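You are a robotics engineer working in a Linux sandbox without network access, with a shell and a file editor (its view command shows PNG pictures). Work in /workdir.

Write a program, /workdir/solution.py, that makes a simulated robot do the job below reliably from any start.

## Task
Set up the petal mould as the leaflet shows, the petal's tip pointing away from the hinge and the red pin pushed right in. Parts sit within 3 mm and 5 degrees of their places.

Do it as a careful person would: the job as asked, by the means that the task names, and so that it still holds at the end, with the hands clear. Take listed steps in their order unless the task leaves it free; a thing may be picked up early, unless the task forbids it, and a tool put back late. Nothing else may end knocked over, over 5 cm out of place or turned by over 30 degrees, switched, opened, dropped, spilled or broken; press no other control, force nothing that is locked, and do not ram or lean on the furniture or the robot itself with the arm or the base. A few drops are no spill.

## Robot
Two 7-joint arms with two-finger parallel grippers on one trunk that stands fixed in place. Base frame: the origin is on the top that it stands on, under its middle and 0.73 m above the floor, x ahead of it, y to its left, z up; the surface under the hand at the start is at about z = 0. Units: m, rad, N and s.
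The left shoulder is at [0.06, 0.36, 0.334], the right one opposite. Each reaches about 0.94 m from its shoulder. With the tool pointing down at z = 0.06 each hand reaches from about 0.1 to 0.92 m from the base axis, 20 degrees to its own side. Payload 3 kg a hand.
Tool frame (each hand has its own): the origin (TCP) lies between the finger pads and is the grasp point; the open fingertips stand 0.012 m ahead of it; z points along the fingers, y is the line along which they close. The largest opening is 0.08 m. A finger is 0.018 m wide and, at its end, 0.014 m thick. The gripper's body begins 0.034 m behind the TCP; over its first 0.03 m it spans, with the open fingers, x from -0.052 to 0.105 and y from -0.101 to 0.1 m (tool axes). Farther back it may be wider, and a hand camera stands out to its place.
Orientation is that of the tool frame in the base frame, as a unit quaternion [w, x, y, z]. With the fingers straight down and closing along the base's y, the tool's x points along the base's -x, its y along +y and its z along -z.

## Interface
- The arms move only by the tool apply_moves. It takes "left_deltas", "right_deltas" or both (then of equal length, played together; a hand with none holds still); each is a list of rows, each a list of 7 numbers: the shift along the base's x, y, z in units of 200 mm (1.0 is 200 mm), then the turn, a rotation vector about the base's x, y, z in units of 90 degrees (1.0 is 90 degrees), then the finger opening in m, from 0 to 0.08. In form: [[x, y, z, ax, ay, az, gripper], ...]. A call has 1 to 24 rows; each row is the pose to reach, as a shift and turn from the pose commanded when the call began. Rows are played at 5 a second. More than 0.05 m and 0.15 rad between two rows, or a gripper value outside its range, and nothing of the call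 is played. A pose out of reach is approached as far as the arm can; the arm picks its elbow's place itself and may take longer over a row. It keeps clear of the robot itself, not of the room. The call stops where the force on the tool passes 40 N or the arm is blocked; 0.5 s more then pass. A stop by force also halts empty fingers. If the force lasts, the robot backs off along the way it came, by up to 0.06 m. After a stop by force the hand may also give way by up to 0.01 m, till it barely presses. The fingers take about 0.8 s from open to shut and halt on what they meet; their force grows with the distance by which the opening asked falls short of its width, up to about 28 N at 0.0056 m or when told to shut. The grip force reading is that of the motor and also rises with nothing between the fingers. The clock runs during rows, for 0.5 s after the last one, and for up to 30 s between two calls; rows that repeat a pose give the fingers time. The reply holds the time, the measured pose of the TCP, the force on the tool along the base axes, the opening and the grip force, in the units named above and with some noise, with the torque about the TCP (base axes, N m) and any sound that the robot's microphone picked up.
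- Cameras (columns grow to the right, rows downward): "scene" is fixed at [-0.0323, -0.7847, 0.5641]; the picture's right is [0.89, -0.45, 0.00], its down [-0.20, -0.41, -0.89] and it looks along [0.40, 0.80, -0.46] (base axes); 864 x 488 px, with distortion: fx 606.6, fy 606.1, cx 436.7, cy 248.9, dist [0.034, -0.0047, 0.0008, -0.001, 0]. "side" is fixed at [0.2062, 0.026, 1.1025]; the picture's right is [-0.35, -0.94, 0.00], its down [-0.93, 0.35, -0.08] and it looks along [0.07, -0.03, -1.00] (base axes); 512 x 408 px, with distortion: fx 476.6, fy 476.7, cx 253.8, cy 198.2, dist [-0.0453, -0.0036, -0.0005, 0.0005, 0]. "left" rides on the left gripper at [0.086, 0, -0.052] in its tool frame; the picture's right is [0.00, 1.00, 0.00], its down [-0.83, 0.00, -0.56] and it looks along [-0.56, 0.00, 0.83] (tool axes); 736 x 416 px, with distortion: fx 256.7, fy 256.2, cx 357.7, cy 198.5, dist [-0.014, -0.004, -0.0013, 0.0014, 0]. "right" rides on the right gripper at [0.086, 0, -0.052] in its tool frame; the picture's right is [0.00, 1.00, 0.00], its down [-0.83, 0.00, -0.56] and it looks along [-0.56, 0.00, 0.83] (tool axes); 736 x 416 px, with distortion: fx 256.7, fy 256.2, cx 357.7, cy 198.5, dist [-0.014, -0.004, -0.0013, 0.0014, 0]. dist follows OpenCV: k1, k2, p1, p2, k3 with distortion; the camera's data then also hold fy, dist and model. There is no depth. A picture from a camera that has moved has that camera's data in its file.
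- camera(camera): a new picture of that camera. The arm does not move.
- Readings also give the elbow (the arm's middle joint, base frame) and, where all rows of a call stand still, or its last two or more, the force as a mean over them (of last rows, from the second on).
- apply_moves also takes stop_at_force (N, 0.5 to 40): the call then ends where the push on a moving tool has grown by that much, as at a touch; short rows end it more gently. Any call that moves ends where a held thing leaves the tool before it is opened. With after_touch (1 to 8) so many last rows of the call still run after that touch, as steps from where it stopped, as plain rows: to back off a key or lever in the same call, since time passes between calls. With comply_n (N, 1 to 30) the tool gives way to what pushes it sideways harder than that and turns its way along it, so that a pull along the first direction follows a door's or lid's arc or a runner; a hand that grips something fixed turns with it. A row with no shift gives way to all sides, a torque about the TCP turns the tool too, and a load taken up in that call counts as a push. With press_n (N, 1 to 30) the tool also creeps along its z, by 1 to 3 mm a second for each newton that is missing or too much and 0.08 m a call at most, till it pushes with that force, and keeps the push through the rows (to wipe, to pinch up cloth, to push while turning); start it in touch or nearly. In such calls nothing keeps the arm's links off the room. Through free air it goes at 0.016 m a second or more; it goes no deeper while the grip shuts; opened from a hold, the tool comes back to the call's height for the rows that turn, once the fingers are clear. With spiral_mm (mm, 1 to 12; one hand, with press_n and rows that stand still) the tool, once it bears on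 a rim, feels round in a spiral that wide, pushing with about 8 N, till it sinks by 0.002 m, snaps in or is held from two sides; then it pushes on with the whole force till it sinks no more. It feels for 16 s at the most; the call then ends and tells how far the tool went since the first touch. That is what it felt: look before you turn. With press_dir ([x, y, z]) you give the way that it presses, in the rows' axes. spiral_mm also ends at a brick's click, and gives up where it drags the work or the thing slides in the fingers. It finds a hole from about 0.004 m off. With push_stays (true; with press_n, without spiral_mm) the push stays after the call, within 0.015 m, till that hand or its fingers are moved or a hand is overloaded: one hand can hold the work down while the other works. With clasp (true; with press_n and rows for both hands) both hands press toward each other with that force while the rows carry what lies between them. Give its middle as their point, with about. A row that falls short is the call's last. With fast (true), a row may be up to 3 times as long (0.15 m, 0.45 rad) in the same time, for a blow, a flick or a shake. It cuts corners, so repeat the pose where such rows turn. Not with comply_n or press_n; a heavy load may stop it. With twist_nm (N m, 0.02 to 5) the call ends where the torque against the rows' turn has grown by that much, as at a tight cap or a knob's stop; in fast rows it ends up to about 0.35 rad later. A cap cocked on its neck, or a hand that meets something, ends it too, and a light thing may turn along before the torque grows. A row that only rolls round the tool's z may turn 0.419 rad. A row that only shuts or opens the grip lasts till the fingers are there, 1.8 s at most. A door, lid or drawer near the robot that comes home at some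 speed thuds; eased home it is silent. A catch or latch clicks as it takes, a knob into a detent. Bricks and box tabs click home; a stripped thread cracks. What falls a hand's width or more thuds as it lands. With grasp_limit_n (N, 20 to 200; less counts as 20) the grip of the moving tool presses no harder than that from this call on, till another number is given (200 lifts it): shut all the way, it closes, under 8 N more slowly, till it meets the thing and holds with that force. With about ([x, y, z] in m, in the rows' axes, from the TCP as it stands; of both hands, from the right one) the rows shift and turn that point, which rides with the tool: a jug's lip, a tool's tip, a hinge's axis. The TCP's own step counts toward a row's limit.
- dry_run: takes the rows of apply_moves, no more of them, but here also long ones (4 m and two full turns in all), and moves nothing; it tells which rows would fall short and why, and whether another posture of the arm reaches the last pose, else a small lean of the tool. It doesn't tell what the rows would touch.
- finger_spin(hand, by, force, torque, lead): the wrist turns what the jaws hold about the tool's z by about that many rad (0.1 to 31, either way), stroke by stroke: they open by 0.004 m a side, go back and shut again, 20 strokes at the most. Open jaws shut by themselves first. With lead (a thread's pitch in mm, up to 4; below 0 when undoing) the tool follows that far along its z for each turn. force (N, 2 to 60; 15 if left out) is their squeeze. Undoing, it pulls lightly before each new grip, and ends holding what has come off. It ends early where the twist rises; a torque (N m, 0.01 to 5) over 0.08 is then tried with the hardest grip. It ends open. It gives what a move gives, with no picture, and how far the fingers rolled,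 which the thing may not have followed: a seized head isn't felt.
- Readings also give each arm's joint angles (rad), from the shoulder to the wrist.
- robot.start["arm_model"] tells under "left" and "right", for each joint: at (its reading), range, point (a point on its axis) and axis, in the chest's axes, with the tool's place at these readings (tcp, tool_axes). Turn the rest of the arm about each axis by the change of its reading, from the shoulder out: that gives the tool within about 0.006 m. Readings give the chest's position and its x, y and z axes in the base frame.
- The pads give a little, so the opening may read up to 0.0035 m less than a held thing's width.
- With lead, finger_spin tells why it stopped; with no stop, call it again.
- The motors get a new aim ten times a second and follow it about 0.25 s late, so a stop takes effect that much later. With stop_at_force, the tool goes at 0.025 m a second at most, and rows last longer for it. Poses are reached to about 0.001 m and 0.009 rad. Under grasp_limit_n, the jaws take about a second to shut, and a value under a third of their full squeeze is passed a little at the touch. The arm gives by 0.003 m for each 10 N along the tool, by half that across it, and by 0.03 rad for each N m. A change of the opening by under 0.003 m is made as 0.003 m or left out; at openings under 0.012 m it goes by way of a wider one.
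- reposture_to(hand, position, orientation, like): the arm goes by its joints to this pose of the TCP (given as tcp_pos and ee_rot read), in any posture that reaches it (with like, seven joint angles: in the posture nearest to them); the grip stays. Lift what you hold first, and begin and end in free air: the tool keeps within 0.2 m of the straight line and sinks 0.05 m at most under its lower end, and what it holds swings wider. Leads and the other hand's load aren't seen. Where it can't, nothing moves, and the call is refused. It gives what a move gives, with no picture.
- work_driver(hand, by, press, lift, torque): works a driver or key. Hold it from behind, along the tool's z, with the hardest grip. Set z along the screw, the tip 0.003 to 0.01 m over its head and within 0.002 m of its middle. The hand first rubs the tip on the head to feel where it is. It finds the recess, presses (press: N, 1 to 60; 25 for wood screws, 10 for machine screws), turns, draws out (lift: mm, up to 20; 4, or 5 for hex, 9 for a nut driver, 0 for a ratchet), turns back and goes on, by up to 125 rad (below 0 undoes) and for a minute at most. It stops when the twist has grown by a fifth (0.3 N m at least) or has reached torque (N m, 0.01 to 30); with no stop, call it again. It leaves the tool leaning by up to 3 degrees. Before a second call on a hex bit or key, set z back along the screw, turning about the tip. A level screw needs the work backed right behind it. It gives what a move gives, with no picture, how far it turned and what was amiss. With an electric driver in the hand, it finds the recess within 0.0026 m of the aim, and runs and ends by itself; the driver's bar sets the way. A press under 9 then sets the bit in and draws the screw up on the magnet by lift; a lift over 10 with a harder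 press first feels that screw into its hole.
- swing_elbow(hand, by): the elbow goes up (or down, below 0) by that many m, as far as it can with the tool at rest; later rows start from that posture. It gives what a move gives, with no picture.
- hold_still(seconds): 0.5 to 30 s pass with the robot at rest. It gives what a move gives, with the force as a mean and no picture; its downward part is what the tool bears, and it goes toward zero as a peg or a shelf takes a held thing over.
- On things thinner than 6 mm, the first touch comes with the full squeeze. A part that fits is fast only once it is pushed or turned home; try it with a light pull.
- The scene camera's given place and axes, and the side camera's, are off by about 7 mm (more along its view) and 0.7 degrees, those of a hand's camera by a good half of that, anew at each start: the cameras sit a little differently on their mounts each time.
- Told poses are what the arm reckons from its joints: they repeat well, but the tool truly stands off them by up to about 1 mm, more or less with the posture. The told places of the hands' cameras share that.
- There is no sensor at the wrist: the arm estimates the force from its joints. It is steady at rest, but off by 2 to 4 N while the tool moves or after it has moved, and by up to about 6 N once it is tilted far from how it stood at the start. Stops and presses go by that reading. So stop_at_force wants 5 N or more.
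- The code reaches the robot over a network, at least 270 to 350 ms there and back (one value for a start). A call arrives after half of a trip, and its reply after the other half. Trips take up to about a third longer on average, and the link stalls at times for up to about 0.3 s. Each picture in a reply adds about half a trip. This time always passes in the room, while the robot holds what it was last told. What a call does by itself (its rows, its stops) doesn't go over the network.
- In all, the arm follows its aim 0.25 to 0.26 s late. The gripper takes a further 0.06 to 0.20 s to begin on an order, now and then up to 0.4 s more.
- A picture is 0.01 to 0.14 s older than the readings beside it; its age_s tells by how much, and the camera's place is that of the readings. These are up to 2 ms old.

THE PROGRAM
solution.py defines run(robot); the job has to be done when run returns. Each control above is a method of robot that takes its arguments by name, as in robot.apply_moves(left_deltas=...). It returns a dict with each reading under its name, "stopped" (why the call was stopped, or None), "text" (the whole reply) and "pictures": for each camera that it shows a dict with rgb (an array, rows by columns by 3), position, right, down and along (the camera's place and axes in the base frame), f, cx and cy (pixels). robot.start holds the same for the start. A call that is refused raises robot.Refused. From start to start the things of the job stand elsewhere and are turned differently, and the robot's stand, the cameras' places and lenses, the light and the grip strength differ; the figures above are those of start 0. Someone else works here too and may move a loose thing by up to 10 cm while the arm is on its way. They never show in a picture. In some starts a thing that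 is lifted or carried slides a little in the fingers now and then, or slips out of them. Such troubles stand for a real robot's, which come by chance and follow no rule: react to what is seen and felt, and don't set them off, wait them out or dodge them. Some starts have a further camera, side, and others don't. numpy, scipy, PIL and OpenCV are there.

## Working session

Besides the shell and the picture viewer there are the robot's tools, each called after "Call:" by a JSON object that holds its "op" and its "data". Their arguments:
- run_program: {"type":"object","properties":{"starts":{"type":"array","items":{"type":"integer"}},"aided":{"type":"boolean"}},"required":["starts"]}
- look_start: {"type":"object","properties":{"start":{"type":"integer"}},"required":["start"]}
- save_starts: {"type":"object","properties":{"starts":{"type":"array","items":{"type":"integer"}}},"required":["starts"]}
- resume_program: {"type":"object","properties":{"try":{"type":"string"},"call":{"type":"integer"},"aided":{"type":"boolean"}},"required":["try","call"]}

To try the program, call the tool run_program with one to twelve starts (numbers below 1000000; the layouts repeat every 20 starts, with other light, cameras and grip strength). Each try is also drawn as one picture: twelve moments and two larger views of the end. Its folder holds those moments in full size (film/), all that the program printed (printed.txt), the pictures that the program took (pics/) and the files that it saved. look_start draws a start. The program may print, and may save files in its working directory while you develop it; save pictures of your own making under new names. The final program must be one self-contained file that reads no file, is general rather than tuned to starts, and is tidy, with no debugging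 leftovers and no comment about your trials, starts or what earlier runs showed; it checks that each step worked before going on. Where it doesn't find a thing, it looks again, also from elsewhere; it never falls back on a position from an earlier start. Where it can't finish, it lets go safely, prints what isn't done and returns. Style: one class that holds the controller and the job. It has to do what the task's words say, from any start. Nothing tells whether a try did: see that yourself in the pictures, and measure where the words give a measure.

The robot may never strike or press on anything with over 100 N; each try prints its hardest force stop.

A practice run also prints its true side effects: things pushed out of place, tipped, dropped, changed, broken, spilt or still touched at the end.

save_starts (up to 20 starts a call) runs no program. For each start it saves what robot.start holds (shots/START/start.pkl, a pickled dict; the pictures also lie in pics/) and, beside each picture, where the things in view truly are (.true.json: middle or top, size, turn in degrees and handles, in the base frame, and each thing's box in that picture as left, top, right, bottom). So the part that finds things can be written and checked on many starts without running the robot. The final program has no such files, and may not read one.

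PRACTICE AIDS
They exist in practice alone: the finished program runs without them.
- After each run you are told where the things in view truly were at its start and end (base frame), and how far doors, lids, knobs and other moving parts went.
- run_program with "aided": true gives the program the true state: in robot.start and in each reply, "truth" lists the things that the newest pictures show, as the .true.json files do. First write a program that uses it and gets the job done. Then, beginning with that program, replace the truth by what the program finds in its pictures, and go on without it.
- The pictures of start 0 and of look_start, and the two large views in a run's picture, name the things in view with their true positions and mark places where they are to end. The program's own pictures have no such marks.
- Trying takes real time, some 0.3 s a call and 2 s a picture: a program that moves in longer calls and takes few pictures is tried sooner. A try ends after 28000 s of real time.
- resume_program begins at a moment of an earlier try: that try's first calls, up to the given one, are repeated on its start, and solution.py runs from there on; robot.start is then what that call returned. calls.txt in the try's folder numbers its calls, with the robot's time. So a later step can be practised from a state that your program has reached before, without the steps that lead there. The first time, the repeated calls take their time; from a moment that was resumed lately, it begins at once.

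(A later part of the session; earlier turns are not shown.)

View /workdir/v/m.png

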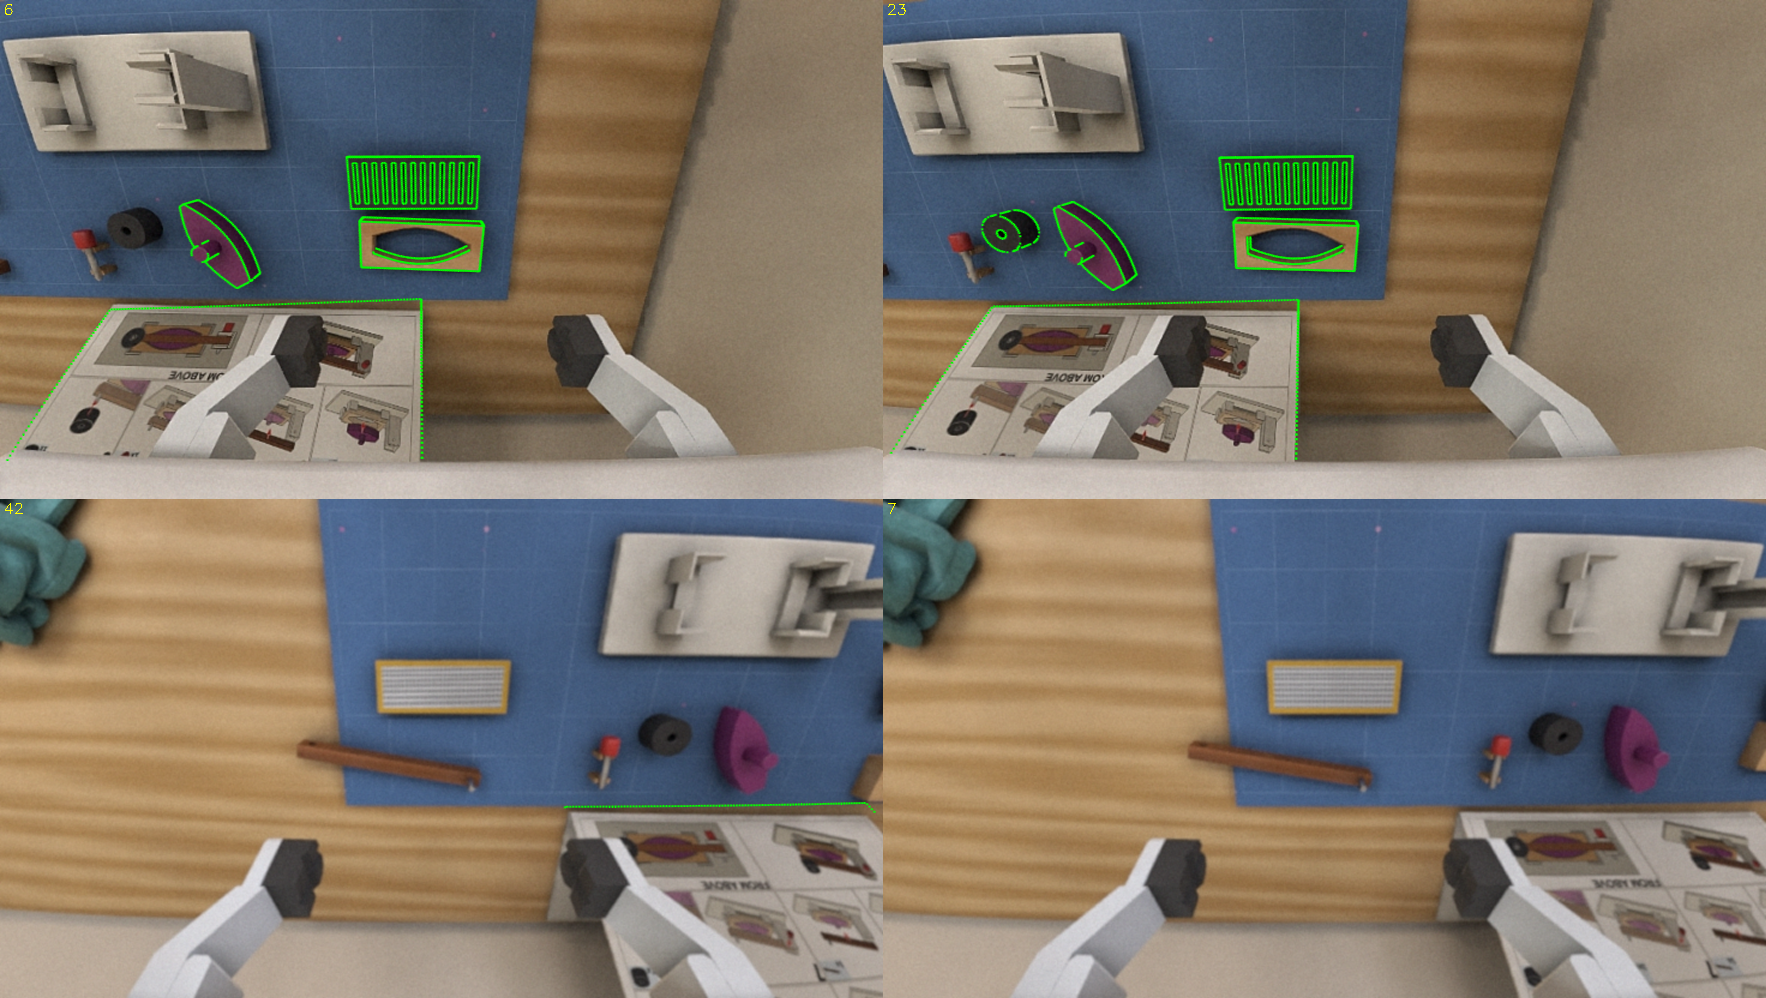

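```bash
cd /workdir; wc -l src/*.py; cat build.sh
```

```text
  272 src/a_geometry.py
  339 src/b_vision.py
  656 src/c_job.py
 1267 total
#!/bin/bash
# build.sh [final]
cd /workdir
if [ "$1" = final ]; then
  cat src/a_geometry.py src/b_vision.py src/c_job.py | grep -v '#dev$' | sed 's/#final //' | python3 -c "
import sys,re
s=sys.stdin.read()
s=re.sub(r'\n{4,}','\n\n\n',s); s=re.sub(r'\n{3,}(    \S)',r'\n\n\1',s)
sys.stdout.write(s)" > solution.py
else cat src/a_geometry.py src/b_vision.py src/c_job.py > solution.py; fi
if [ -n "$2" ]; then sed -i "s#^RESUME = None#RESUME = '/workdir/runs/$2'#" solution.py; fi
python3 -m py_compile solution.py && wc -l solution.py
```

```bash
cd /workdir; cat src/a_geometry.py
```

```text
"""Sets up the petal mould: grid, sieve, deckle, plunger, lever, hinge pin, weight.

Every part has a model of its edges. The models are fitted to the pictures of
the hand cameras, whose mounts are first calibrated on the mould's base.
Poses are 4 x 4 matrices in the robot's base frame. Models are written in mm,
with +X towards the petal's tip, the lever's peg or the pin's point.
"""
from functools import lru_cache
from itertools import product
from types import SimpleNamespace

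import cv2
import numpy as np
from scipy.optimize import least_squares
from scipy.spatial import cKDTree
from scipy.spatial.transform import Rotation

MM = 0.001
DEG = np.pi / 180
BOARD = 0.009       # height of the craft board's top over the table


# ---------------------------------------------------------------- poses

def pose(shift=(0, 0, 0), turn=(0, 0, 0)):
    out = np.eye(4)
    out[:3, :3] = cv2.Rodrigues(np.array(turn, float))[0]
    out[:3, 3] = shift
    return out


def yawed(angle, shift=(0, 0, 0)):
    return pose(shift, (0, 0, angle))


def inverse(frame):
    return np.linalg.inv(frame)


def carried(frame, points):
    return points @ frame[:3, :3].T + frame[:3, 3]


def raised(frame, height):
    return pose((0, 0, height)) @ frame


def turn_of(frame):
    return Rotation.from_matrix(frame[:3, :3]).as_rotvec()


def yaw_of(frame):
    return np.arctan2(frame[1, 0], frame[0, 0])


def tilt_of(frame):
    return np.arccos(np.clip(frame[2, 2], -1, 1))


def wrapped(angle):
    return (angle + np.pi) % (2 * np.pi) - np.pi


def apart(a, b):
    """Distance and angle between two poses."""
    return np.linalg.norm(a[:3, 3] - b[:3, 3]), np.linalg.norm(turn_of(inverse(a) @ b))


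def near(a, b, distance, angle):
    gap, turn = apart(a, b)
    return gap < distance and turn < angle


def unit(vectors):
    return vectors / (np.linalg.norm(vectors, axis=-1, keepdims=True) + 1e-15)


def tool_pose(place, heading, lean=0.0):
    """Fingers down, the camera on the side of `heading`; `lean` lifts the camera."""
    return yawed(heading, place) @ pose(turn=(np.pi, 0, 0)) @ pose(turn=(0, lean, 0))


# ---------------------------------------------------------------- models

def circle(radius, middle=(0, 0), count=24):
    angles = np.arange(count) * 2 * np.pi / count
    return np.c_[np.cos(angles), np.sin(angles)] * radius + middle


def rectangle(x0, x1, y0, y1):
    return np.array([[x0, y0], [x1, y0], [x1, y1], [x0, y1]], float)


def lifted(outline, level, axis=2):
    return np.insert(np.array(outline, float), axis, level, axis=1)


def prism(outline, low, high, axis=2):
    return [lifted(outline, low, axis), lifted(outline, high, axis)]


def turned(profile, middle=(0, 0), axis=2, count=24):
    return [lifted(circle(radius, middle, count), level, axis) for level, radius in profile]


def petal(grow=0.0):
    x = np.linspace(-55, 55, 12)
    half = np.array([10.1, 13.7, 16.7, 19.3, 20.8, 21.5, 21.0, 19.7, 17.2, 13.3, 8.4, 3.0])
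    outline = np.vstack([np.c_[x, -half], np.c_[x, half][::-1]])
    along = unit(np.roll(outline, -1, 0) - outline)
    after = np.c_[along[:, 1], -along[:, 0]]
    before = np.roll(after, 1, 0)
    return outline + grow * (after + before) / (1 + (after * before).sum(1))[:, None]


def rounded_slab(length, width, height, radius):
    rings = []
    for level, start in ((radius, -90), (height - radius, 0)):
        for rise in (start + np.arange(0, 91, 30)) * DEG:
            r = radius * np.cos(rise) + 0.05
            outline = [(sx * (length / 2 - radius) + r * np.cos(a), sy * (width / 2 - radius) + r * np.sin(a))
                       for k, (sx, sy) in enumerate([(1, 1), (-1, 1), (-1, -1), (1, -1)])
                       for a in (90 * k + np.arange(0, 91, 30)) * DEG]
            rings.append(lifted(outline, level + radius * np.sin(rise)))
    return rings


def convex_solid(rings):
    """Bounding planes and edges (ends, normals of both faces) of a stack of rings."""
    rings = np.array(rings) * MM
    ahead = np.roll(rings, -1, 1)
    sides = unit(np.cross(ahead[1:] - rings[:-1], rings[1:] - ahead[:-1]))
    sides *= np.sign((sides * (rings[1:] + ahead[:-1] - 2 * rings.mean((0, 1)))).sum())
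    axis = unit(rings[-1].mean(0) - rings[0].mean(0))
    cap = np.tile(axis, (1, rings.shape[1], 1))
    faces = np.concatenate([-cap, sides, cap])
    edges = [(rings[i, j], ahead[i, j], faces[i, j], faces[i + 1, j]) for i, j in np.ndindex(rings.shape[:2])]
    edges += [(rings[i, j], rings[i + 1, j], sides[i, j - 1], sides[i, j]) for i, j in np.ndindex(sides.shape[:2])]
    normals = np.vstack([sides.reshape(-1, 3), -axis, axis])
    return (normals, (rings.reshape(-1, 3) @ normals.T).max(0)), edges


def model(solids, lines=(), paint=(), boxes=None, step=2.0, bore=None):
    """A thing: points along its edges, solids that hide, boxes that bump, spots of known colour.

    lines: (outline, normal) of holes and seams in a face. paint: (colour, spots).
    boxes: (x0, x1, y0, y1, z0, z1, corner radius); those of the solids if left out.
    bore: a solid that is cut out, so that one sees through it.
    """
    planes, edges = [], []
    for rings in solids:
        bounds, more = convex_solid(rings)
        planes.append(bounds)
        edges += more
    creases = len(edges)
    for outline, normal in lines:
        edges += [(a * MM, b * MM, normal, normal) for a, b in zip(outline, np.roll(outline, -1, 0))]
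    start, end, face1, face2 = (np.array(column, float) for column in zip(*edges))
    counts = np.maximum(1, np.round(np.linalg.norm(end - start, axis=1) / (step * MM))).astype(int)
    edge = np.repeat(np.arange(len(edges)), counts)
    share = np.concatenate([(np.arange(n) + 0.5) / n for n in counts])
    points = start[edge] + share[:, None] * (end - start)[edge]
    exposed = sum((points @ n.T - d).max(1) < 0.2 * MM for n, d in planes) < 2
    edge, points = edge[exposed], points[exposed]
    if boxes is None:
        boxes = [np.r_[np.c_[np.vstack(r).min(0), np.vstack(r).max(0)].ravel(), 0] for r in solids]
    boxes = np.array(boxes, float) * MM
    sparse = points[np.unique(np.round(points / (5 * MM)), axis=0, return_index=True)[1]]
    return SimpleNamespace(
        points=points, along=unit(end - start)[edge], face1=face1[edge], face2=face2[edge], edge=edge,
        rounded=((face1 * face2).sum(1)[edge] > 0.84) & (edge < creases),
        planes=planes, bore=bore and convex_solid(bore)[0],
        paint=[(colour, np.array(spots, float) * MM) for colour, spots in paint], sparse=sparse,
        box_middle=(boxes[:, 0:6:2] + boxes[:, 1:6:2]) / 2, box_half=(boxes[:, 1:6:2] - boxes[:, 0:6:2]) / 2,
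        box_round=boxes[:, 6], reach=np.linalg.norm(points, axis=1).max())


def block(*boxes):
    return model([prism(rectangle(*box[:4]), *box[4:]) for box in boxes], step=6.0)


def spots(xs, ys, zs):
    return list(product(xs, ys, zs))


def base_model():
    solids, lines = [rounded_slab(260, 110, 14.4, 3.6)], []
    for a in (1, -1):
        for b in (1, -1):
            side = [(b * 28.6, 5), (b * 33.5, 5), (b * 33.5, 44), (b * 31, 44), (b * 28.6, 39.5)]
            end = [(5 + a * x, z) for x, z in ((70.6, 5), (75.7, 5), (75.7, 44), (73.1, 44), (70.6, 39.5))]
            solids += [prism(side, 5 + a * 46, 5 + a * 73, axis=0), prism(end, b * 12, b * 33.7, axis=1)]
        cheek = [(a * y, z) for y, z in ((8.7, 5), (16.6, 5), (16.6, 108), (11.6, 108), (8.7, 103.4))]
        solids += [prism(rectangle(5 + a * 48, 5 + a * 66, -30, 30), 5, 20), prism(cheek, -114.5, -82.9, axis=0)]
        lines.append((lifted(circle(4.4, (-99.7, 92), 16), a * 16.6, axis=1), (0, a, 0)))
    back = [(-121.8, 5), (-114.3, 5), (-114.3, 103), (-117.4, 108), (-121.8, 108)]
    solids += [prism(back, -16.6, 16.6, axis=1), prism(rectangle(-115, -94.6, -10, 10), 5, 82)]
    return model(solids, lines, [("pale", spots((-120, -60, 0, 60, 100, 120), (-45, 45), (14.5,)))], step=3.0)


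def leaflet_model():
    face = prism([(0, 2), (3, 0), (144, 261), (141, 263)], -210, 210, axis=1)
    steps = [(0.536 * z, 193, -210, 210, z, z + 15, 0) for z in range(0, 260, 15)]
    return model([face], [], [("pale", spots((3.5,), range(-200, 201, 40), (9,)))], steps, step=4.0)


def part_models():
    plate, up = rectangle(-70, 70, -28, 28), (0, 0, 1)
    slots = [(lifted(rectangle(x - 2.1, x + 2.1, -22, 22), 8), up) for x in np.arange(-6, 7) * 10.36]
    rim = np.arange(-60, 61, 20)
    return {
        "base": base_model(),
        "leaflet": leaflet_model(),
        "grid": model([prism(plate, 0, 8)], slots, [("black", spots(rim, (-25, 25), (8,)))]),
        "sieve": model([prism(plate, 0, 6)], [(lifted(rectangle(-64.2, 64.2, -22.4, 22.4), 6), up)],
                       [("brass", spots(rim, (-25.2, 25.2), (6,))), ("pale", spots(rim, (-12, 12), (6,)))]),
        "deckle": model([prism(plate, 0, 20)], [(lifted(petal(0.85), level), up) for level in (0, 17)],
                        [("beech", spots((-64, -45, 45, 64), (-22, 22), (20,)) + spots((-64, 64), (0,), (20,)))],
                        bore=prism(petal(1.3), -1, 21)),
        "plunger": model([prism(petal(), 0, 24), turned([(10, 9), (48, 9)])], [],
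                         [("purple", spots((-48, -35, -20, 20, 35), (-6, 6), (24,)) + [(47, 0, 24), (0, 0, 48)])],
                         [(-55, 55, -10, 10, 0, 24, 4), (-45, 40, -21, 21, 0, 24, 20), (-9, 9, -9, 9, 0, 48, 9)]),
        "lever": model([prism(rectangle(-106, 106, -8, 8), 0, 20), turned([(10, 4), (39, 4), (42, 2.2)], (93, 0), 2, 16)],
                       [(lifted(circle(4.3, (-92, 10), 16), 8 * a, axis=1), (0, a, 0)) for a in (1, -1)],
                       [("brown", spots(np.arange(-100, 81, 15), (0,), (20,))),
                        ("steel", spots((93,), (0,), (28, 31, 34, 37)))]),
        "pin": model([turned([(-32, 7.5), (-30.5, 9), (-12.6, 9)], axis=0),
                      turned([(-20, 3.9), (28, 3.9), (32, 1.3)], axis=0, count=16)], [],
                     [("red", spots((-28, -23, -18), (-3, 0, 3), (8.6,))), ("steel", spots((0, 8, 14), (0,), (3.9,)))]),
        "weight": model([turned([(0, 22), (25.6, 22)], count=36)], [(lifted(circle(5.3, count=16), 25.6), up)],
                        [("black", lifted(circle(14, count=10), 25.6))], [(-22, 22, -22, 22, 0, 26, 22)]),
    }


SHAPES = part_models()


def finger_boxes(opening):
    """Tip and shank of both fingers, in mm in the tool's frame."""
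    half = opening / MM / 2
    return [(-x, x, side * (half + near), side * (half + far), z0, z1) for side in (1, -1)
            for x, near, far, z0, z1 in ((9.5, 0, 14.5, -8, 12), (11, 3, 21, -20, -8), (11, 8, 28, -36, -20))]


@lru_cache
def hand_model(opening):
    body, camera, wrist = (-52, 36, -102, 102, -110, -34), (30, 112, -20, 20, -95, -40), (-65, 65, -65, 65, -260, -110)
    return block(body, camera, wrist, *finger_boxes(opening))


def box_distance(shape, points):
    beyond = np.abs(points[:, None] - shape.box_middle) - shape.box_half
    plan = beyond[..., :2] + shape.box_round[:, None]
    across = np.linalg.norm(np.maximum(plan, 0), axis=2) + np.minimum(plan.max(2), 0) - shape.box_round
    both = np.stack([across, beyond[..., 2]], axis=2)
    return (np.linalg.norm(np.maximum(both, 0), axis=2) + np.minimum(both.max(2), 0)).min()


def clearance(shape, frame, things, enough=0.03):
    """Least gap between a posed shape and a list of (shape, pose), up to `enough`."""
    gap = enough
    for other, where in things:
        between = inverse(where) @ frame
        if np.linalg.norm(between[:3, 3]) > shape.reach + other.reach + gap:
            continue
        for a, b, into in ((shape, other, between), (other, shape, inverse(between))):
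            points = carried(into, a.sparse)
            low, high = (b.box_middle - b.box_half).min(0), (b.box_middle + b.box_half).max(0)
            points = points[((points > low - enough) & (points < high + enough)).all(1)]
            if len(points):
                gap = min(gap, box_distance(b, points))
    return gap
```

```bash
cd /workdir; cat src/b_vision.py
```

```text
# ---------------------------------------------------------------- vision

# Ranges of log(R/G), log(B/G) and log(G), with the board's blue at (-0.30, 0.31, 0).
COLOURS = {
    "pale": ((-0.10, 0.14), (-0.18, 0.10), (0.10, 2.0)),
    "black": ((-0.12, 0.14), (-0.15, 0.12), (-3.0, 0.05)),
    "steel": ((-0.14, 0.18), (-0.22, 0.16), (-0.8, 2.0)),
    "brass": ((0.02, 0.35), (-1.60, -0.15), (0.0, 2.0)),
    "bright": ((-0.10, 0.30), (-1.60, 0.10), (0.10, 2.0)),
    "beech": ((0.10, 0.34), (-0.55, -0.18), (-0.05, 1.2)),
    "brown": ((0.27, 0.60), (-0.55, -0.12), (-1.5, 0.25)),
    "purple": ((0.35, 1.20), (0.22, 0.90), (-2.0, 0.6)),
    "red": ((0.62, 2.00), (-0.40, 0.15), (-2.0, 0.6)),
    "blue": ((-0.60, -0.16), (0.16, 0.60), (-1.2, 0.8)),
}
FOUND = 0.4         # least rank of a fit that counts as a sighting
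CELL = 0.0025       # grain of the plan in which things are searched for
PLAN_X, PLAN_Y = np.arange(0.10, 0.72, CELL), np.arange(-0.68, 0.72, CELL)


def slack_of(shift, turn):
    return np.r_[np.array(shift) * MM, np.array(turn) * DEG]


LYING = slack_of((6, 6, 0.3), (0.1, 0.1, 6))
TILTED = slack_of((4, 4, 4), (4, 4, 3))
GRIPPED = slack_of((4, 0.7, 3), (0.5, 3, 0.7))
SEATED = slack_of((0.7, 0.7, 0.1), (0.05, 0.05, 0.7))


def looks(colour, height, outlines, yaws, levels=(0,), flips=(0,)):
    """How a thing looks from above: outlines at a height over its origin, which lies at one of the levels."""
    return SimpleNamespace(colour=colour, height=height, outlines=outlines, yaws=yaws, levels=levels, flips=flips)


PLATE, EITHER_WAY = rectangle(-70, 70, -28, 28), (0, np.pi)
LOOKS = {
    "base": looks("pale", 14.4, [rectangle(-130, 130, -55, 55)], range(0, 180, 5), flips=EITHER_WAY),
    "leaflet": looks("pale", 12, [rectangle(6, 26, -210, 210)], range(-30, 31, 3), levels=(-9,)),
    "plunger": looks("purple", 24, [petal()], range(0, 360, 8), flips=EITHER_WAY),
    "pin": looks("red", 0, [rectangle(-32, -13, -9, 9), rectangle(-12, 30, -4, 4)], range(0, 360, 12), (18, 7)),
    "sieve": looks("bright", 6, [PLATE], range(0, 180, 6), levels=(10, 0)),
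    "grid": looks("black", 8, [PLATE], range(0, 180, 6), levels=(10, 0)),
    "weight": looks("black", 25.6, [circle(22)], [0]),
    "lever": looks("brown", 20, [rectangle(-106, 106, -8, 8)], range(0, 180, 3), flips=EITHER_WAY),
    "deckle": looks("beech", 20, [PLATE, petal(1.5)], range(0, 360, 6), flips=EITHER_WAY),
}


def make_view(picture, tool, opening, mount, blue):
    """Prepares a hand camera's picture. `blue` is the board's colour if the board is out of sight."""
    left, _, right = np.linalg.svd(np.column_stack([picture["right"], picture["down"], picture["along"]]))
    told = pose(picture["position"])
    told[:3, :3] = left @ right
    rgb = picture["rgb"].astype(np.float32)
    soft = cv2.GaussianBlur(rgb, (0, 0), 0.9) + 4
    bluish = (soft[..., 2] > 1.25 * soft[..., 0]) & (soft[..., 2] > 1.06 * soft[..., 1]) & (soft[..., 1] > soft[..., 0])
    if bluish.mean() > 0.04:
        blue = np.median(soft[bluish], axis=0)
    red, green, blueness = np.log(soft / blue).transpose(2, 0, 1)
    view = SimpleNamespace(
        told=told, tool=tool, camera=told @ mount, blue=blue,
        image=cv2.GaussianBlur(rgb, (0, 0), 0.6) * np.float32(88 / blue[1]),
        tone=np.stack([red - green - 0.30, blueness - green + 0.31, green], axis=2).astype(np.float32),
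        focal=np.array([picture["f"], picture.get("fy", picture["f"])]),
        middle=np.array([picture["cx"], picture["cy"]]), dist=np.array(picture.get("dist", np.zeros(5))))
    hidden = np.ones(rgb.shape[:2], np.uint8)
    hidden[5:int(0.925 * len(rgb)), 5:-5] = 0
    for x0, x1, y0, y1, z0, z1 in finger_boxes(max(opening - 3 * MM, 0)):
        corners = np.array(spots((x0 - 1, x1 + 1), (y0, y1 + 3 * np.sign(y1)), (z0, z1 + 1.5))) * MM
        cv2.fillConvexPoly(hidden, cv2.convexHull(project(view, carried(view.tool, corners)).astype(np.int32)), 1)
    view.free = (1 - hidden).astype(np.float32)
    return view


def project(view, points, camera=None):
    camera = view.camera if camera is None else camera
    local = (points - camera[:3, 3]) @ camera[:3, :3]
    flat = np.clip(local[..., :2] / np.maximum(local[..., 2:], 1e-4), -2, 2)
    x, y = flat[..., 0], flat[..., 1]
    k1, k2, p1, p2, k3 = view.dist
    r2 = x * x + y * y
    gain = 1 + r2 * (k1 + r2 * (k2 + r2 * k3))
    bent = np.stack([x * gain + 2 * p1 * x * y + p2 * (r2 + 2 * x * x),
                     y * gain + 2 * p2 * x * y + p1 * (r2 + 2 * y * y)], axis=-1)
    return bent * view.focal + view.middle


def sample(image, pixels, method=cv2.INTER_LINEAR):
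    shape = pixels.shape[:-1] + image.shape[2:]
    if not pixels.size:
        return np.zeros(shape, np.float32)
    table = pixels.astype(np.float32).reshape(len(pixels), -1, 2)
    return cv2.remap(image, table, None, method).reshape(shape)


def likeness(tone, colour):
    low, high = np.array(COLOURS[colour], np.float32).T
    outside = np.maximum(low - tone, tone - high) / np.array([0.08, 0.08, 0.2], np.float32)
    return np.clip(1 - outside.max(-1), 0, 1)


def passage(planes, start, ray):
    """The shares of their length at which rays enter and leave a convex solid."""
    normals, offsets = planes
    slope = ray @ normals.T
    cut = (offsets - 0.15 * MM - start @ normals.T) / np.where(np.abs(slope) < 1e-12, 1e-12, slope)
    return np.where(slope < 0, cut, 0).max(1), np.where(slope >= 0, cut, 1).min(1)


def in_sight(view, points, things):
    """Which points are in the picture and hidden neither by the hand nor by the things."""
    seen = sample(view.free, project(view, points)) > 0.99
    for shape, frame in things:
        index = np.flatnonzero(seen)
        into = inverse(frame)
        start = carried(into, points[index])
        ray = carried(into, view.camera[:3, 3]) - start
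        for planes in shape.planes:
            enter, leave = passage(planes, start, ray)
            hidden = enter < leave
            if shape.bore:
                bore_enter, bore_leave = passage(shape.bore, start, ray)
                hidden &= (bore_enter > enter) | (bore_leave < leave)
            seen[index[hidden]] = False
    return seen


def shown_edges(view, shape, frame, others):
    """Indices of the edge points that show and have no parallel edge close by, and the share in sight."""
    sight = unit(carried(inverse(frame), view.camera[:3, 3]) - shape.points)
    a, b = (sight * shape.face1).sum(1), (sight * shape.face2).sum(1)
    index = np.flatnonzero(np.where(shape.rounded, a * b < 0, np.maximum(a, b) > 0.05))
    facing = len(index)
    index = index[in_sight(view, carried(frame, shape.points[index]), [(shape, frame), *others])]
    share = len(index) / facing
    if len(index) > 1:
        pixels, along = edge_pixels(view, shape, frame, index)
        i, j = cKDTree(pixels).query_pairs(4.0, output_type="ndarray").T
        step = pixels[j] - pixels[i]
        spacing = np.abs(step[:, 0] * along[i, 1] - step[:, 1] * along[i, 0])
        crowded = (np.abs((along[i] * along[j]).sum(1)) > 0.9) & (spacing > 0.7) & (spacing < 2.2)
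        index = np.delete(index, np.r_[i[crowded], j[crowded]])
    return index, share


def edge_pixels(view, shape, frame, index):
    pixels = project(view, carried(frame, shape.points[index]))
    ahead = project(view, carried(frame, shape.points[index] + 0.1 * MM * shape.along[index]))
    return pixels, unit(ahead - pixels)


def match_edges(view, shape, frame, index, span):
    """Finds the picture's edge across each model point: its pixel, normal, offset and strength."""
    pixels, along = edge_pixels(view, shape, frame, index)
    across = np.c_[-along[:, 1], along[:, 0]]
    steps = np.arange(-span - 1, span + 1.01, 0.5)
    line = pixels[:, None] + steps[:, None] * across[:, None]
    profile = sum(sample(view.image, line + side * along[:, None], cv2.INTER_CUBIC) for side in (-1.2, 0, 1.2)) / 3
    slope = np.linalg.norm(profile[:, 2:] - profile[:, :-2], axis=2)
    inner, offsets = slope[:, 1:-1], steps[2:-2]
    peaks = (inner > slope[:, :-2]) & (inner >= slope[:, 2:])
    merit = np.where(peaks, np.sqrt(inner) * np.exp(-0.5 * (offsets / (0.7 * span)) ** 2) * (inner > 3), 0)
    best, rows = merit.argmax(1), np.arange(len(index))
    before, top, after = (slope[rows, best + k] for k in range(3))
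    offset = offsets[best] + np.clip(0.25 * (before - after) / np.minimum(before - 2 * top + after, -1e-6), -0.5, 0.5)
    strength = np.clip((top - 2.5) / 6, 0, 1) * (merit.max(1) > 0)
    return pixels + offset[:, None] * across, across, offset, strength


def robust_step(residuals, size, weights, prior, scale):
    """One robust least-squares solve; `prior` gives further, plain residuals."""
    def total(change):
        miss = residuals(change) / scale
        return np.r_[0.5 * weights * np.sign(miss) * np.sqrt(np.log1p(miss ** 2)), prior(change)]
    return least_squares(total, np.zeros(size), method="lm", x_scale=MM, max_nfev=12 * size).x


def fit(view, shape, start, slack, others=(), spans=(8, 5, 3, 2, 1.5), pivot=np.eye(4)):
    """Fits a shape to a view. `slack` is the start's uncertainty along and about the pivot's axes."""
    total = np.zeros(6)

    def placed(change):
        return start @ pivot @ pose(change[:3], change[3:]) @ inverse(pivot)

    for span in spans:
        frame = placed(total)
        index, _ = shown_edges(view, shape, frame, others)
        if len(index) < 10:
            break
        found, across, _, strength = match_edges(view, shape, frame, index, span)
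        points = shape.points[index]
        total = total + robust_step(
            lambda d: ((project(view, carried(placed(total + d), points)) - found) * across).sum(1),
            6, strength, lambda d: (total + d) / slack, max(0.5, span / 3))
    return judge(view, shape, placed(total), others)


def judge(view, shape, frame, others=()):
    """How well edges and colours bear out a pose: a rank from 0 to 1 and the share in sight."""
    index, share = shown_edges(view, shape, frame, others)
    result = SimpleNamespace(pose=frame, rank=0.0, edges=0.0, colour=0.0, share=share)
    if len(index) < 10:
        return result
    _, _, offset, strength = match_edges(view, shape, frame, index, 1.5)
    result.edges = (strength * np.exp(-0.5 * (offset / 0.8) ** 2)).mean()
    votes = []
    for colour, places in shape.paint:
        places = carried(frame, places)
        places = places[in_sight(view, places, others)]
        votes.extend(likeness(sample(view.tone, project(view, places)), colour))
    result.colour = np.mean(votes) if votes else 0.7
    result.rank = result.edges * result.colour * share ** 0.25
    return result


def calibrate(views, shape, start):
    """The camera's offset on its mount, and the shape's place on the board, from several views."""
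    total = np.zeros(9)
    slack = np.r_[np.full(3, 4 * MM), np.full(3, 0.4 * DEG), 0.05, 0.05, 0.3]

    def state(change):
        return pose(change[:3], change[3:6]), start @ yawed(change[8], (change[6], change[7], 0))

    for span in (12, 9, 7, 5, 4, 3, 2, 1.5, 1.5):
        mount, frame = state(total)
        matches = []
        for view in views:
            view.camera = view.told @ mount
            index, _ = shown_edges(view, shape, frame, ())
            if span > 6:
                index = index[shape.rounded[index]]
            matches.append((view, shape.points[index], *match_edges(view, shape, frame, index, span)))

        def residuals(change):
            offset, place = state(total + change)
            return np.concatenate([((project(v, carried(place, points), v.told @ offset) - found) * across).sum(1)
                                   for v, points, found, across, _, _ in matches])

        total = total + robust_step(residuals, 9, 0.4 * np.concatenate([m[5] for m in matches]),
                                    lambda d: (total + d) / slack, max(0.5, span / 3))
    mount, frame = state(total)
    for view in views:
        view.camera = view.told @ mount
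    return mount, frame, np.mean([judge(view, shape, frame).edges for view in views])


def plan_picture(view, xs, ys, height, colour, things):
    """The view laid flat on a level plane: likeness to a colour and the lie of its edges."""
    pixels = project(view, np.stack([*np.meshgrid(xs, ys), np.full((len(ys), len(xs)), height)], axis=2))
    free = view.free.copy()
    for shape, frame in things:
        corners = carried(frame, shape.sparse)
        corners = corners[carried(inverse(view.camera), corners)[:, 2] > 0.02]
        if len(corners) > 2:
            cv2.fillConvexPoly(free, cv2.convexHull(project(view, corners).astype(np.int32)), 0)
    valid = cv2.erode((sample(free, pixels) > 0.99).astype(np.float32), np.ones((3, 3)))
    tone = sample(view.tone, pixels)
    dx, dy = (cv2.Sobel(tone, cv2.CV_32F, *order, scale=1 / 8) for order in ((1, 0), (0, 1)))
    energy = (dx * dx + dy * dy).sum(2) + 0.05 ** 2
    layers = [likeness(tone, colour), (dx * dx - dy * dy).sum(2) / energy, 2 * (dx * dy).sum(2) / energy]
    return np.stack(layers, axis=2) * valid[..., None]


def board_extent(views):
    """The least and the greatest (x, y) of the blue board."""
    blue = np.max([plan_picture(view, PLAN_X, PLAN_Y, BOARD, "blue", ())[..., 0] for view in views], axis=0)
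    rows, columns = np.nonzero(cv2.erode(blue, np.ones((5, 5))) > 0.8)
    return np.percentile(np.c_[PLAN_X[columns], PLAN_Y[rows]], (0.3, 99.7), axis=0)


def stencil(outlines, yaw):
    """What plan_picture gives for the first outline filled with colour and edges along all of them."""
    outlines = [carried(yawed(yaw), lifted(o, 0))[:, :2] * MM / CELL for o in outlines]
    half = int(max(np.abs(o).max() for o in outlines)) + 5
    inside = np.zeros((2 * half + 1,) * 2, np.uint8)
    for outline, value in zip(outlines, (1, 0)):
        cv2.fillPoly(inside, [np.round((outline + half) * 16).astype(np.int32)], value, shift=4)
    around = cv2.dilate(inside, np.ones((7, 7))) - inside
    layers = np.zeros(inside.shape + (3,), np.float32)
    layers[..., 0] = inside / inside.sum() - around / around.sum()
    count = 0
    for outline in outlines:
        for a, b in zip(outline, np.roll(outline, -1, 0)):
            angle = 2 * np.arctan2(a[0] - b[0], b[1] - a[1])
            for x, y in np.round(np.linspace(a, b, int(np.linalg.norm(b - a)) + 2)[:-1]).astype(int) + half:
                layers[y, x, 1:] += np.cos(angle), np.sin(angle)
                count += 1
    layers[..., 1:] /= count
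    return layers


def likely_places(view, look, level, things, around=None):
    """The flat poses at which a thing's outlines match a view best, anywhere or around a pose."""
    xs, ys = PLAN_X, PLAN_Y
    if around is not None:
        radius = 0.12 + MM * np.abs(look.outlines[0]).max()
        xs, ys = (np.arange(middle - radius, middle + radius, CELL) for middle in around[:2, 3])
    layers = plan_picture(view, xs, ys, level + look.height * MM, look.colour, things)
    if layers[..., 0].sum() < 10:
        return []
    best, best_yaw = np.zeros((2, len(ys), len(xs)), np.float32)
    for yaw in np.array(look.yaws) * DEG:
        pattern = stencil(look.outlines, yaw)
        padded = cv2.copyMakeBorder(layers, *[len(pattern) // 2] * 4, cv2.BORDER_CONSTANT)
        match = cv2.matchTemplate(padded, pattern, cv2.TM_CCORR)
        best_yaw[match > best] = yaw
        best = np.maximum(best, match)
    places = []
    while len(places) < 3 and best.max() > 0.4:
        row, column = np.unravel_index(best.argmax(), best.shape)
        places.append(yawed(best_yaw[row, column], (xs[column], ys[row], level)))
        cv2.circle(best, (int(column), int(row)), 6, 0, -1)
    return places


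def flattened(frame, levels):
    level = min(levels, key=lambda level: abs(BOARD + level * MM - frame[2, 3]))
    return yawed(yaw_of(frame), (*frame[:2, 3], BOARD + level * MM))


def search(view, name, others, last=None, anywhere=False, riders=()):
    """The best supported pose of a thing that lies about, or None. riders: (shape, pose) of what sits on it."""
    look, shape = LOOKS[name], SHAPES[name]
    starts = [] if last is None else [flattened(last, look.levels)]
    for level in look.levels:
        starts += likely_places(view, look, BOARD + level * MM, others, None if anywhere else last)
    results = [fit(view, shape, start, LYING, others + [(rider, start @ on) for rider, on in riders])
               for start in [start @ yawed(flip) for start in starts for flip in look.flips]]
    for result in results:
        result.rank -= 0.06 * (abs(result.pose[2, 3] - BOARD - look.levels[0] * MM) > 3 * MM)
    results.sort(key=lambda result: -result.rank)
    if name in SEATS:
        for start in [result.pose for result in results[:3]] + ([] if last is None else [last]):
            results.append(fit(view, shape, start, TILTED, others))
            results[-1].rank -= 0.1
    return max(results, key=lambda result: result.rank, default=None)
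```

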